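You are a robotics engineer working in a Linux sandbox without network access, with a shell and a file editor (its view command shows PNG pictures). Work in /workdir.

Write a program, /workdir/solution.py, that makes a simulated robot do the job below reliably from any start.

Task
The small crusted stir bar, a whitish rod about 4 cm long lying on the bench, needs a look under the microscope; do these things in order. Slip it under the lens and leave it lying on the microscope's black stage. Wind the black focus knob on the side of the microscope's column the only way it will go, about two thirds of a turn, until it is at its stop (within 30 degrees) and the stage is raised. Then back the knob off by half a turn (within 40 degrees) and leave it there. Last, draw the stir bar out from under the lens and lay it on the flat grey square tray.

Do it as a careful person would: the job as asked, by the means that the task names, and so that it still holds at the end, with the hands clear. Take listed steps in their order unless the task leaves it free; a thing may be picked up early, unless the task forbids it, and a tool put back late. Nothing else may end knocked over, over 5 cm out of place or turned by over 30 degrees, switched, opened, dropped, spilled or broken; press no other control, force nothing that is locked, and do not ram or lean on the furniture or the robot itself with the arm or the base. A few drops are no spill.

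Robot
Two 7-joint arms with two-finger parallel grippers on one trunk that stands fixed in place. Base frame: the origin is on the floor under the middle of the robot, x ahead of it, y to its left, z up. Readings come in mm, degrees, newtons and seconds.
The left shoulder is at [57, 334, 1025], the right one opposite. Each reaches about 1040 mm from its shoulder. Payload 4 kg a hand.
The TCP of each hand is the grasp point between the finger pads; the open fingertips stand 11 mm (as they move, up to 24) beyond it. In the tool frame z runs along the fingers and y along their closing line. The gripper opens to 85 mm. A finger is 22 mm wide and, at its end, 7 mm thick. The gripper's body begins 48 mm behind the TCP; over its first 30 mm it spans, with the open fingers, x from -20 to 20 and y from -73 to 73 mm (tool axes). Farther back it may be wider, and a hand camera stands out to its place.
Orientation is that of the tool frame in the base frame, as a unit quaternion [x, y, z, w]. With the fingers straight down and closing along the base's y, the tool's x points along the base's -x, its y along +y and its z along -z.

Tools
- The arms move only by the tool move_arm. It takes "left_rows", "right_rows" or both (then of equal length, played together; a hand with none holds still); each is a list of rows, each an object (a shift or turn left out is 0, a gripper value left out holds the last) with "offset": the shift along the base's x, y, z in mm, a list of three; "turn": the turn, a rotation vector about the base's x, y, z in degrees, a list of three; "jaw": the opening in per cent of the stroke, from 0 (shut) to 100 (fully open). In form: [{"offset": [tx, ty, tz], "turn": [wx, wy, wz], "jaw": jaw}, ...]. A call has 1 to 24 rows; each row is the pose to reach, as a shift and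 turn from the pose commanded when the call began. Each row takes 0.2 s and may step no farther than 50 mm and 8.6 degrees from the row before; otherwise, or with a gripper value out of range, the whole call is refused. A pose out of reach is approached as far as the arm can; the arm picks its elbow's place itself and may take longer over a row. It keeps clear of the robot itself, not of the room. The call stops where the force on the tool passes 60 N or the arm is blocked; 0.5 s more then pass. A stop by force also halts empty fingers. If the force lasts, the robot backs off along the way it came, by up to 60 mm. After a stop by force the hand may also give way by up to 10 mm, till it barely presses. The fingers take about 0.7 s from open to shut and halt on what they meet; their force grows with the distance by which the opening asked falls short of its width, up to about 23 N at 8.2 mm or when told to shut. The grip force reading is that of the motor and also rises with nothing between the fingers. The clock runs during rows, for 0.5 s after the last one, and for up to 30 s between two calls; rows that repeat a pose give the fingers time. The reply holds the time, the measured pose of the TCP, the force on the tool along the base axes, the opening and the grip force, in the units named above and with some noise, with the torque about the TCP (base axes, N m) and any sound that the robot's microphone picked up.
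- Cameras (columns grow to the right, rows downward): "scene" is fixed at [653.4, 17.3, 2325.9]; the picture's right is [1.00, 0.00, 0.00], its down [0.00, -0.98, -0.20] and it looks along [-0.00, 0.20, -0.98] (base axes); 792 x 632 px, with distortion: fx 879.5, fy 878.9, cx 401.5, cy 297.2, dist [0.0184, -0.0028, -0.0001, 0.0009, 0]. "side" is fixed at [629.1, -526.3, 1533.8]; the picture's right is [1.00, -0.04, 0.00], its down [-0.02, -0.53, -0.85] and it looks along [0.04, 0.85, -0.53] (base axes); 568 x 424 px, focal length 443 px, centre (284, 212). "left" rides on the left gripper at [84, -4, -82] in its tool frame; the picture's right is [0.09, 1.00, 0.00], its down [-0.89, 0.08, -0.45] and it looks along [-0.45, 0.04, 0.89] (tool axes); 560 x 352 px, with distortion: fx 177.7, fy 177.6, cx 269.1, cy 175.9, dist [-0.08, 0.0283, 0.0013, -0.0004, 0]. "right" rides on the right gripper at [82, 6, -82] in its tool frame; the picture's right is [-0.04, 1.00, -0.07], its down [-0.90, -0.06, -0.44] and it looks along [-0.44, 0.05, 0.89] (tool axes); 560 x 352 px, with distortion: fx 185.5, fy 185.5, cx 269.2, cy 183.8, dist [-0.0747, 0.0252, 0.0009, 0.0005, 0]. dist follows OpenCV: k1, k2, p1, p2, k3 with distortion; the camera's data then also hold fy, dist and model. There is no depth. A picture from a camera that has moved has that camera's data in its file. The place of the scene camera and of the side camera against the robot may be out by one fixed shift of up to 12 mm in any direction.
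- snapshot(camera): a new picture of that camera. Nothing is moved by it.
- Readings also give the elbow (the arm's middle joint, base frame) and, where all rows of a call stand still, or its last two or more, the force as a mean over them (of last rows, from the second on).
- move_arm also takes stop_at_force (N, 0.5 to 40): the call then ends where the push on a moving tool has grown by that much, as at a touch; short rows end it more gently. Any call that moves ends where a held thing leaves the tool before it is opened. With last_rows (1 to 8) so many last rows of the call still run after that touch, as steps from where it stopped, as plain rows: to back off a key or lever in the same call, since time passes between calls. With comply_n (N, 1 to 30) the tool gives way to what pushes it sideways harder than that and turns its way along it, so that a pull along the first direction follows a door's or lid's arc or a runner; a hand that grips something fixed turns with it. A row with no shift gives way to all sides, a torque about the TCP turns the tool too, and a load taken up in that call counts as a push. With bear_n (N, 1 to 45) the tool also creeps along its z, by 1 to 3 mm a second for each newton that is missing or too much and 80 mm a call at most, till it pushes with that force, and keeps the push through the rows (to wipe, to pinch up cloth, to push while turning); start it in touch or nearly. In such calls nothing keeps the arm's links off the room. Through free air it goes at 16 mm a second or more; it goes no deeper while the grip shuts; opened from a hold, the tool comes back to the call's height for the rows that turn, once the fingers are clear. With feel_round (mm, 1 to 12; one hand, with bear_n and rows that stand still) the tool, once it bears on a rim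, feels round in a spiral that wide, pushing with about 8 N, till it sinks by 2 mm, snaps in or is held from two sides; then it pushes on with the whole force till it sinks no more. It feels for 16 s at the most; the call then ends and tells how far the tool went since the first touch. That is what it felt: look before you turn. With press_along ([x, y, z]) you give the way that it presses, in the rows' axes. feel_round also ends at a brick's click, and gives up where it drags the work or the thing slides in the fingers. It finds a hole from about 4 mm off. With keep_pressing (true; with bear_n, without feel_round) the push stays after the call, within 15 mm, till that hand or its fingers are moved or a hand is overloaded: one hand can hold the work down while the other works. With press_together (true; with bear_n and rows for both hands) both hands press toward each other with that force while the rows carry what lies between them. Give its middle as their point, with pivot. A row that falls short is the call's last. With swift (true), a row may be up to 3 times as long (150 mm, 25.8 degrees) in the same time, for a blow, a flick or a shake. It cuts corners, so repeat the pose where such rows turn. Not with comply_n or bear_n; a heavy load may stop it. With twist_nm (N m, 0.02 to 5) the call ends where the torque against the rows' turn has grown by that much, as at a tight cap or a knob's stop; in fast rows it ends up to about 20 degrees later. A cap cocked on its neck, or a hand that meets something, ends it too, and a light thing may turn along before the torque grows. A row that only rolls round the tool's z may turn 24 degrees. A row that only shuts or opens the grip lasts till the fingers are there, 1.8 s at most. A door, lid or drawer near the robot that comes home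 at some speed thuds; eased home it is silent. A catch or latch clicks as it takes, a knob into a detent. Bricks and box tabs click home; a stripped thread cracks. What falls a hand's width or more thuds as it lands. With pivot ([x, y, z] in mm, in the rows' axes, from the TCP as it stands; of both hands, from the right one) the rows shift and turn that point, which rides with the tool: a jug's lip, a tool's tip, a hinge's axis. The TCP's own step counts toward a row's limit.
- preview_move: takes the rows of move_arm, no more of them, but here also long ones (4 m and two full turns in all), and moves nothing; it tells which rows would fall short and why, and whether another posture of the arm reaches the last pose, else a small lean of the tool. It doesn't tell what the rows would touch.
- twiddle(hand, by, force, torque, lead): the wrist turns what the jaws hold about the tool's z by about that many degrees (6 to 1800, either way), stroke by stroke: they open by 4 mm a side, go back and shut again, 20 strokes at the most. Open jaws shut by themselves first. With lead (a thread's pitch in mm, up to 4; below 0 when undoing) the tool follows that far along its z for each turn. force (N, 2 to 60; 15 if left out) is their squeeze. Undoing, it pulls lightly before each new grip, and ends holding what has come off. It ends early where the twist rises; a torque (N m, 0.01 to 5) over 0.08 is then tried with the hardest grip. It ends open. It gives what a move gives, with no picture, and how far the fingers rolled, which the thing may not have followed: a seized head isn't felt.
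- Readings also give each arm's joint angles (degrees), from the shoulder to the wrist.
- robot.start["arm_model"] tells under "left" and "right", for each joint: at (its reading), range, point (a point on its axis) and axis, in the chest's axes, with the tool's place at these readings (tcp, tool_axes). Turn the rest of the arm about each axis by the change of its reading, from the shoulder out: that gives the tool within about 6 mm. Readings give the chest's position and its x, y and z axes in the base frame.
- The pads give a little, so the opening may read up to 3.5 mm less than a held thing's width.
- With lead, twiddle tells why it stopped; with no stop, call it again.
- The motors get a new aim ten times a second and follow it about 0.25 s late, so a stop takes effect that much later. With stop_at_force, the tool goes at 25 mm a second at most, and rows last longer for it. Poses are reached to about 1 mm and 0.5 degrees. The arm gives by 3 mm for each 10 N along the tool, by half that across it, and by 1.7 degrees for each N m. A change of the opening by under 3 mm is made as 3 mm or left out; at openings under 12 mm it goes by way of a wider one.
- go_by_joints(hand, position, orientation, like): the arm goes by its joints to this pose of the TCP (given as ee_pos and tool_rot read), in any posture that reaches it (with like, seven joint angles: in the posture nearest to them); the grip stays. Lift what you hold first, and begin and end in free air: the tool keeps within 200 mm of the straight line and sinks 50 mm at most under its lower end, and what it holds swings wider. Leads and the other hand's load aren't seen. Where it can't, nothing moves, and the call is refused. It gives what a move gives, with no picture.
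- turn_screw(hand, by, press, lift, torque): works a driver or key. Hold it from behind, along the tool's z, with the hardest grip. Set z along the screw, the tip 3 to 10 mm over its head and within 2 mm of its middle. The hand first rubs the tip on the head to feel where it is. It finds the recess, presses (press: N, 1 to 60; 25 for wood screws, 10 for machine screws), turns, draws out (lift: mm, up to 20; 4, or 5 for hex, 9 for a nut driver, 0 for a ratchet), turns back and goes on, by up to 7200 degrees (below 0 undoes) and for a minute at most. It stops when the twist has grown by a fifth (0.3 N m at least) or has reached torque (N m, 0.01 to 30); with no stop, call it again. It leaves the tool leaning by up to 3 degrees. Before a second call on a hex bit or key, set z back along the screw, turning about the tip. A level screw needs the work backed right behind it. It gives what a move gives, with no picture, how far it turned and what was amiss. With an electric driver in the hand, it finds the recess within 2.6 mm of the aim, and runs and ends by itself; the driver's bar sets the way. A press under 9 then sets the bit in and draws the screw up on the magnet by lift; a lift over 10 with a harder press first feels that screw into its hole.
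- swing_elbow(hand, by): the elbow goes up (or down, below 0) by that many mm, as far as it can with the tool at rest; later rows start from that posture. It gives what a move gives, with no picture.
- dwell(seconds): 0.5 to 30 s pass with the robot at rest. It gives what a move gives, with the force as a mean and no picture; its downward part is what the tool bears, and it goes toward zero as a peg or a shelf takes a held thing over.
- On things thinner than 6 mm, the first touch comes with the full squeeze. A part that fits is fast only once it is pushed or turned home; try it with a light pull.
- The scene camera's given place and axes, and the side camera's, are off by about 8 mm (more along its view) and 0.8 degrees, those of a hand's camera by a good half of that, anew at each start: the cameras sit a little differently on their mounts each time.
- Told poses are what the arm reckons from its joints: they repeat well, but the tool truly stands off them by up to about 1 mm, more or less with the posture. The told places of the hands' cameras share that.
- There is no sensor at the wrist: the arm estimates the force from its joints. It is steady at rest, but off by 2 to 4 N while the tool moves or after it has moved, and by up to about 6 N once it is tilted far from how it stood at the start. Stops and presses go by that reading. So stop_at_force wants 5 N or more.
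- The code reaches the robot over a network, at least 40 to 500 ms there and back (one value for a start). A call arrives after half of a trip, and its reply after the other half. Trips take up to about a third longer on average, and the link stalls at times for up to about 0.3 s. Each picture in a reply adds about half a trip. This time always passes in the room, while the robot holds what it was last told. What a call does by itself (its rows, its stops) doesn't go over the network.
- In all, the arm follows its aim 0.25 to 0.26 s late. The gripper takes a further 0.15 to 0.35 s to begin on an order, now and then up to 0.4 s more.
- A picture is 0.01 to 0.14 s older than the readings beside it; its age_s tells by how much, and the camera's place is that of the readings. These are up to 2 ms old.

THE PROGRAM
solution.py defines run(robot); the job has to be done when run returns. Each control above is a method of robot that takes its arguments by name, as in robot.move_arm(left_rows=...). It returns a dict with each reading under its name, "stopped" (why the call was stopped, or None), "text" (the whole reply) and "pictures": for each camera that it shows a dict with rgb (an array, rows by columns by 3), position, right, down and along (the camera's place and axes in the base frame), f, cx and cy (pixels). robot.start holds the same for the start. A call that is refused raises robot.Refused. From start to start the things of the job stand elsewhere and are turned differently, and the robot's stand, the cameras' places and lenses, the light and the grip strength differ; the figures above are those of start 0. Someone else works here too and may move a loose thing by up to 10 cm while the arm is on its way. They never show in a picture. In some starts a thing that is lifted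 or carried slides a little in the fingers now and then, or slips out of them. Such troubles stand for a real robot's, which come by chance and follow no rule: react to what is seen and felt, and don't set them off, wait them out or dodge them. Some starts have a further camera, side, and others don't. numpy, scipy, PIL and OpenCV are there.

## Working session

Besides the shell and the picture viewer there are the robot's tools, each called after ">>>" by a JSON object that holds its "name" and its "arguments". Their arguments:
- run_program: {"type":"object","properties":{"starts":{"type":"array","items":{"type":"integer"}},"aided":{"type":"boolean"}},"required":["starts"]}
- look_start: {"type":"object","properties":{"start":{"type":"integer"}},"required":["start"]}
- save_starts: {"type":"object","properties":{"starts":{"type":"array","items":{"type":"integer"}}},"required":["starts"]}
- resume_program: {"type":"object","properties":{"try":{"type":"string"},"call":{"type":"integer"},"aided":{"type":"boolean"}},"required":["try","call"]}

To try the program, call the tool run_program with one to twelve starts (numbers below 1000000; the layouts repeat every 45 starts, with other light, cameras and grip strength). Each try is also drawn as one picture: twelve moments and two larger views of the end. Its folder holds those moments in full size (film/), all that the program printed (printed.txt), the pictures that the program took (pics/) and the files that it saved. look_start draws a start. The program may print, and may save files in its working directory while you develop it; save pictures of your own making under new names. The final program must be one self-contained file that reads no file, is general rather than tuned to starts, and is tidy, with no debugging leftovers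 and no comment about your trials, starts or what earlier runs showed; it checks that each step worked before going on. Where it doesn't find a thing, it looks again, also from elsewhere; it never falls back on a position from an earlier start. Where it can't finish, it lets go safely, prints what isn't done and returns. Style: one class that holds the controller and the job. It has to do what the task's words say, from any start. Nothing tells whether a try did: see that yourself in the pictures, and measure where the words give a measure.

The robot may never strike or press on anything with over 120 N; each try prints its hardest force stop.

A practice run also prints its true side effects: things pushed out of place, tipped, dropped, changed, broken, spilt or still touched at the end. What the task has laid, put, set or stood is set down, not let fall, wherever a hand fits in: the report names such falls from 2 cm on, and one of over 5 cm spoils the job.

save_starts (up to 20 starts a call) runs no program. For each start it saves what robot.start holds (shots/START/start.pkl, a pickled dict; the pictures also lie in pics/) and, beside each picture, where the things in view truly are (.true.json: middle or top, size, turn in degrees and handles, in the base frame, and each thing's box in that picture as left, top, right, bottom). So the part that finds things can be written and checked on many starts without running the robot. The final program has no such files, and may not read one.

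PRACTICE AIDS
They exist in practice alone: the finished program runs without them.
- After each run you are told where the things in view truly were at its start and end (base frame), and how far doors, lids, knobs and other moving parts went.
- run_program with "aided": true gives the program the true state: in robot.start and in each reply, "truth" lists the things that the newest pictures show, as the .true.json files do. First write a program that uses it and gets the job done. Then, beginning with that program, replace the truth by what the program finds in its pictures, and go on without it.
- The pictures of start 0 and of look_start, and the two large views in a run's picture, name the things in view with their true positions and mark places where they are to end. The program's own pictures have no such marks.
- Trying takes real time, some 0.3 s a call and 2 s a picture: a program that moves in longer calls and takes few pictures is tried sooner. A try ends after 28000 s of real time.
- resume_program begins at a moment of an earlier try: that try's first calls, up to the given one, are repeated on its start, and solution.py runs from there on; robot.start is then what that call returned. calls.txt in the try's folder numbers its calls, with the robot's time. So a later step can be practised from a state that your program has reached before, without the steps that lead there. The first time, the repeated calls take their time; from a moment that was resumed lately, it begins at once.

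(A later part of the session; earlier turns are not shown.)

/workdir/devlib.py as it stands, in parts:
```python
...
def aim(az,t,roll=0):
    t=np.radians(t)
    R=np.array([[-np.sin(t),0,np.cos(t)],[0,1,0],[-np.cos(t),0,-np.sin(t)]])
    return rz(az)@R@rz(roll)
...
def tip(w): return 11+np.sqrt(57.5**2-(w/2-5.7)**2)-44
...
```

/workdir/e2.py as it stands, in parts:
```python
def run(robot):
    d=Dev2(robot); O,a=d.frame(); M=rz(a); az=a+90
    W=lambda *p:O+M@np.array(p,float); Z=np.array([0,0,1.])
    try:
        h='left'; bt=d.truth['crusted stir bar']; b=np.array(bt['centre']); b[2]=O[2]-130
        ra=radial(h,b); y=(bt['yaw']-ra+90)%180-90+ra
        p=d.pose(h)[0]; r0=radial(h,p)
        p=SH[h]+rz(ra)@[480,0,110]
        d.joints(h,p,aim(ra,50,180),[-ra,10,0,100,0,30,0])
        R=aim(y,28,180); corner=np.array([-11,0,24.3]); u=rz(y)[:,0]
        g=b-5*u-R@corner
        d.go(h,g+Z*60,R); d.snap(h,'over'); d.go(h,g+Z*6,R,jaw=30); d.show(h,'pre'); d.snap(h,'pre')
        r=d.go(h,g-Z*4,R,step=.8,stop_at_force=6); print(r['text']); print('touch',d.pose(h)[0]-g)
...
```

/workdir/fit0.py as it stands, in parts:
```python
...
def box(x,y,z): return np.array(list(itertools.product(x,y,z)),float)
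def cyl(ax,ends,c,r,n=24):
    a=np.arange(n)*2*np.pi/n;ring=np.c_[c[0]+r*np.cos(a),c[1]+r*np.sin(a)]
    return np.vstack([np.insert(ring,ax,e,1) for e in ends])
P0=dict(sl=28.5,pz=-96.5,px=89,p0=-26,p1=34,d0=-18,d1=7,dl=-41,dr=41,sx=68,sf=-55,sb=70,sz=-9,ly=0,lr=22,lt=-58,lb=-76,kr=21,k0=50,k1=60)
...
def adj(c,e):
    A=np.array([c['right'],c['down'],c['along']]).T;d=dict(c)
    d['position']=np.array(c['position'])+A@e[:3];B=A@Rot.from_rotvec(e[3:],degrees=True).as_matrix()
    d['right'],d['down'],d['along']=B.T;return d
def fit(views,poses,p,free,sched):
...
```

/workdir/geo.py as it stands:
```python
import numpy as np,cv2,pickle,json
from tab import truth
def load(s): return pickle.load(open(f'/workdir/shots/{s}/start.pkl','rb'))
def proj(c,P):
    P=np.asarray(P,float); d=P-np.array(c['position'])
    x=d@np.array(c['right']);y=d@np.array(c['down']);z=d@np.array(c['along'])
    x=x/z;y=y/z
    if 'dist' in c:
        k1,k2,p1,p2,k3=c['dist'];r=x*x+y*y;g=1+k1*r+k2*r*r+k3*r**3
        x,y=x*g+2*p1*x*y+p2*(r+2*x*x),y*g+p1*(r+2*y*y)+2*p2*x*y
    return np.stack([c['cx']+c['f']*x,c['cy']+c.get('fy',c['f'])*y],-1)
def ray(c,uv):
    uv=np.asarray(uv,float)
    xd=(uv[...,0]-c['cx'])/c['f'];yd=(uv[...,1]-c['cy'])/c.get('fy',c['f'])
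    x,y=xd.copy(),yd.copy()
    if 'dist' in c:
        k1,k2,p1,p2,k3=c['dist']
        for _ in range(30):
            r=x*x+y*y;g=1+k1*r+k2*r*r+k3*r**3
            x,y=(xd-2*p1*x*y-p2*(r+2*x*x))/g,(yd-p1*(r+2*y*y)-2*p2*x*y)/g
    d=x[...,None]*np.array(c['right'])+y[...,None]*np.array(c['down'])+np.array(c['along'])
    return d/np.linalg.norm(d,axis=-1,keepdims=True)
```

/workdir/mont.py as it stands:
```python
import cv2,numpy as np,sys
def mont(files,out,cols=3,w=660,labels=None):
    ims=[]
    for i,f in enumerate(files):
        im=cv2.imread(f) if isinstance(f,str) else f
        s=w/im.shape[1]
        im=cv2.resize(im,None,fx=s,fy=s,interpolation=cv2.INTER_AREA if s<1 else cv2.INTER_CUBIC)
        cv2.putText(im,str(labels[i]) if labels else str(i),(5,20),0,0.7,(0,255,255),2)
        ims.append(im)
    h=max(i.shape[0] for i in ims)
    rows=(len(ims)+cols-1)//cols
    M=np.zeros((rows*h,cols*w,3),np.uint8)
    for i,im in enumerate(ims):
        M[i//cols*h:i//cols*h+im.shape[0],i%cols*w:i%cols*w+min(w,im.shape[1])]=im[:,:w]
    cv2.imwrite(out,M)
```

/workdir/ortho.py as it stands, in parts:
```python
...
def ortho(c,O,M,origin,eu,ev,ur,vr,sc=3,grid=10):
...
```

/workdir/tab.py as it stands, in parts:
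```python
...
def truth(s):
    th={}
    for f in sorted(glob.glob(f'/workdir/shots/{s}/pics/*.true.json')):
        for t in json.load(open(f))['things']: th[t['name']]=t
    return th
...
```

View /workdir/my/v.png

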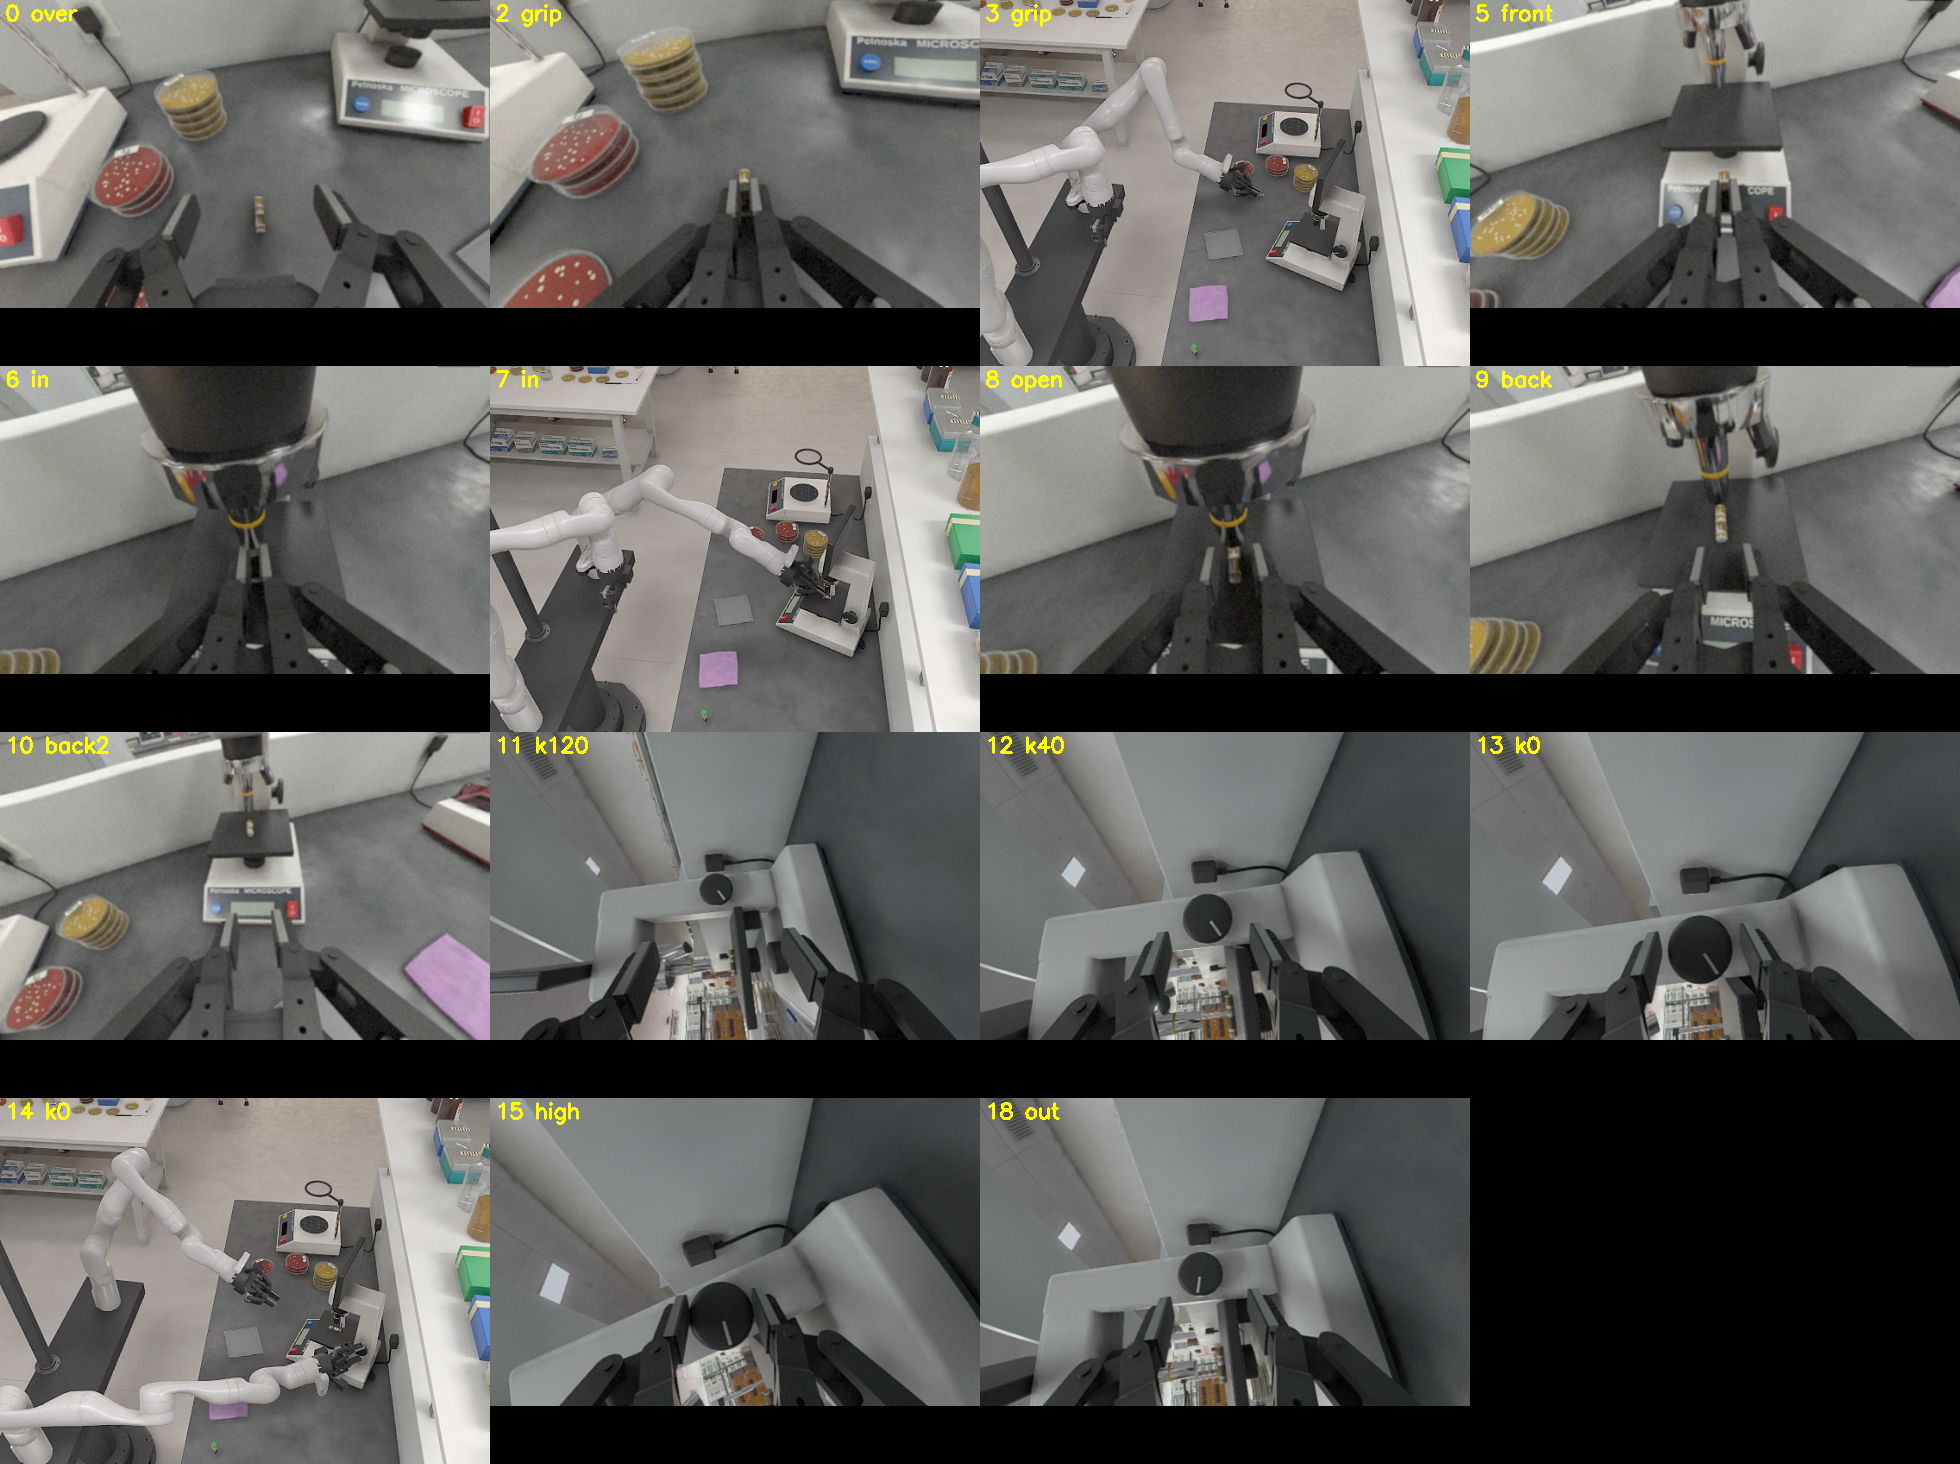

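```bash
cd /workdir
cat > grip.py <<'E'
from fit0 import *
from devlib import tip,aim
def prism(x,yz): return np.array([[a,y,z] for a in(-x,x) for y,z in yz],float)
def gripper(w):
    h,t=w/2,tip(w)
    f=[prism(11,[(h,t),(h+7.5,t),(h+9,t-38),(h,t-38)]),
       prism(14,[(h+1,t-37),(h+10,t-35),(h+31,t-45),(h+31,t-56),(h+1,t-50)]),
       prism(20,[(h+1,t-40),(h+13,t-39),(h+14,t-49),(20,-82),(6,-78)]),
       prism(14,[(h+20,t-48),(h+31,t-48),(68-(85-w)*.08,-88+(85-w)*.29),(30,-92)])]
    return f+[p*[1,-1,1] for p in f]+[box((-20,20),(-38,38),(-95,-63)),cyl(2,(-145,-88),(0,0),40,12),box((-56,-30),(-20,20),(-122,-78))]
if __name__=='__main__':
    P=dict(P0);P.update({'sl': 28.4, 'pz': -94.9, 'px': 88.4, 'p0': -20.3, 'p1': 39.8, 'd0': -12.7, 'd1': 12.0, 'dl': -40.2, 'dr': 40.4, 'sx': 69.1, 'sf': -57.8, 'sb': 72.1, 'sz': -11.1, 'ly': -0.1, 'lr': 23.3, 'lt': -57.5, 'lb': -74.5, 'kr': 22.6, 'k0': 51.7, 'k1': 59.5})
    L=pickle.load(open('runs/005_start4/log.pkl','rb'))['log']
    use=[0,1,4,5,9,10,11,12,13,15,18]
    views=[(list(L[i]['pictures'].values())[0],int(L[i]['cam']=='right'),0) for i in use]
    E,D,p,obs=fit(views,[(np.array([947,123,976.]),-109.2)],P,['kr'],[(9,0),(6,1),(4,1),(3,1),(2,1)])
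    np.set_printoptions(precision=2);print(E,D,p['kr'])
    ims=[]
    for i in(0,5,11,13):
        e=L[i];h=e['cam'];c=adj(e['pictures'][h],E[int(h=='right')]);s=e['state']
        R=Rot.from_quat(s[h+'_tool_rot']).as_matrix();T=np.array(s[h+'_ee_pos'])
        im=cv2.resize((255*(c['rgb'][...,::-1]/255.)**.5).astype(np.uint8),None,fx=2,fy=2,interpolation=cv2.INTER_CUBIC)
        for v in gripper(s[h+'_gripper_width'])[:10]:
            n=len(v)//2
            pairs=[(a,(a+1)%n) for a in range(n)]+[(n+a,n+(a+1)%n) for a in range(n)]+[(a,a+n) for a in range(n)]
            for a,b in pairs:
                X=np.linspace(v[a],v[b],10)@R.T+T
                cv2.polylines(im,[(proj(c,X)*2).clip(-5000,5000).astype(np.int32)],False,(0,255,0),1)
        ims.append(im[250:])
    from mont import mont
    mont(ims,'my/v.png',2,900)
E
python3 grip.py | tail -3
```

```text
2 [(188, 0.17), (181, 0.22), (193, 0.22), (132, 0.25), (66, 0.43), (196, 0.18), (150, 0.51), (84, 0.31), (82, 0.21), (72, 0.19), (96, 0.58)]
[[ 0.87 -1.64 -7.96  0.02 -0.02 -0.09]
 [ 1.86  3.38  2.55  0.41 -0.34  0.14]] [[ 0.12 -0.02  0.38 -0.15]] 23.04359022705671
```

View /workdir/my/v.png

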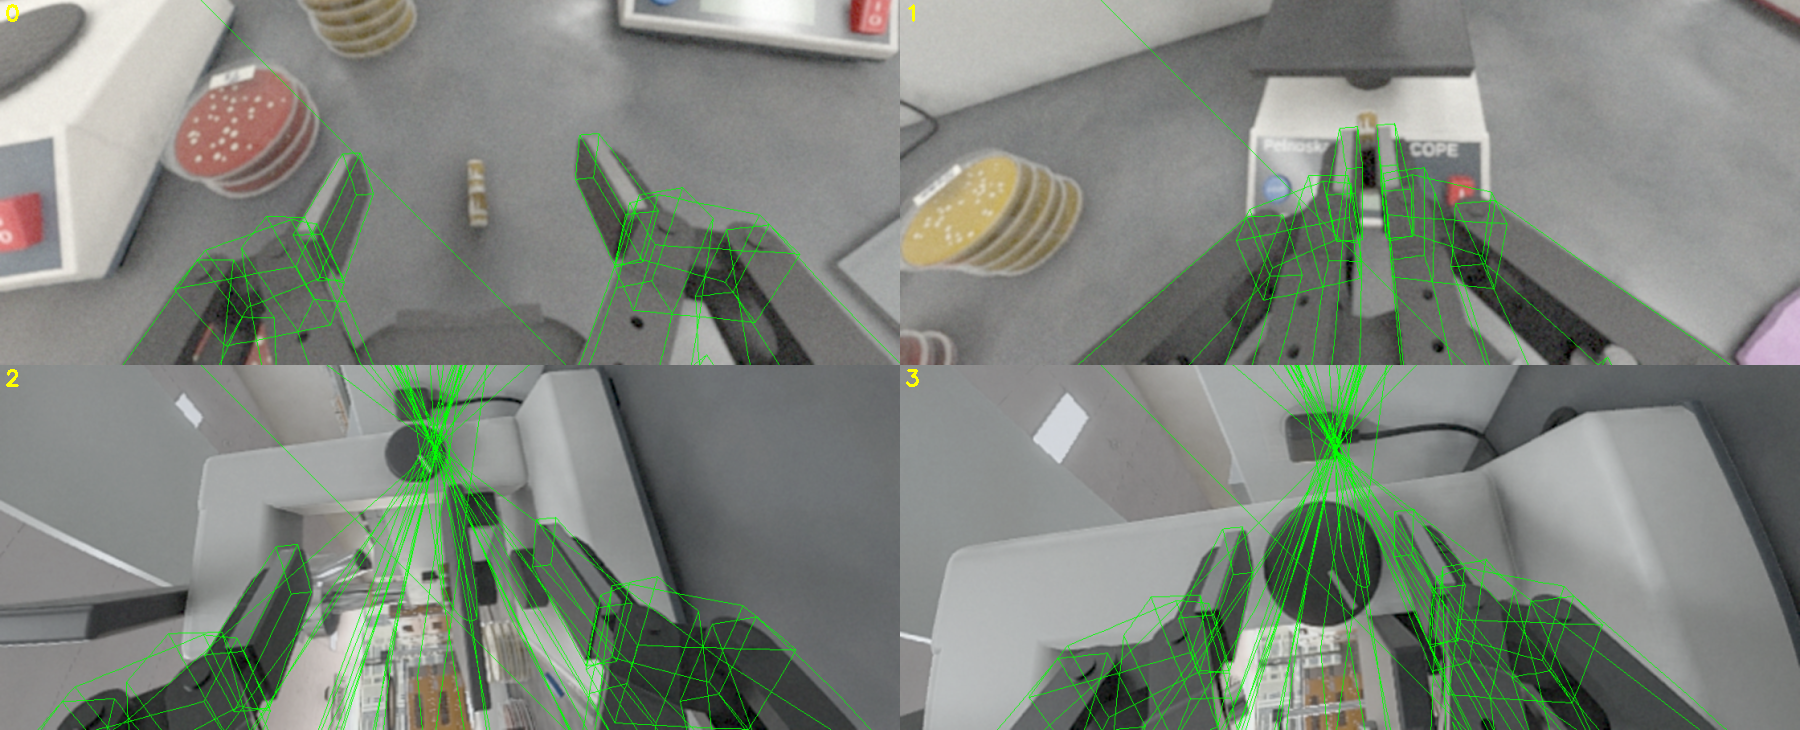

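```bash
cd /workdir && cat > v2.py <<'E'
from fit0 import *
from ortho import ortho
P=dict(P0);P.update({'sl': 28.4, 'pz': -94.9, 'px': 88.4, 'p0': -20.3, 'p1': 39.8, 'd0': -12.7, 'd1': 12.0, 'dl': -40.2, 'dr': 40.4, 'sx': 69.1, 'sf': -57.8, 'sb': 72.1, 'sz': -11.1, 'ly': -0.1, 'lr': 23.3, 'lt': -57.5, 'lb': -74.5, 'kr': 22.6, 'k0': 51.7, 'k1': 59.5})
ims=[]
for s in range(45):
    st=load(s);t=truth(s);b=np.array(t['crusted stir bar']['centre'])
    im=ortho(st['pictures']['scene'],b,np.eye(3),(0,0,0),(0,-1,0),(1,0,0),(-110,110),(-110,110),1,0)
    cv2.putText(im,str(s),(3,15),0,.5,(0,255,255));ims.append(im)
cv2.imwrite('my/v.png',np.vstack([np.hstack(ims[i*9:i*9+9]) for i in range(5)]))
E
python3 v2.py
```

```text
(no output)
```

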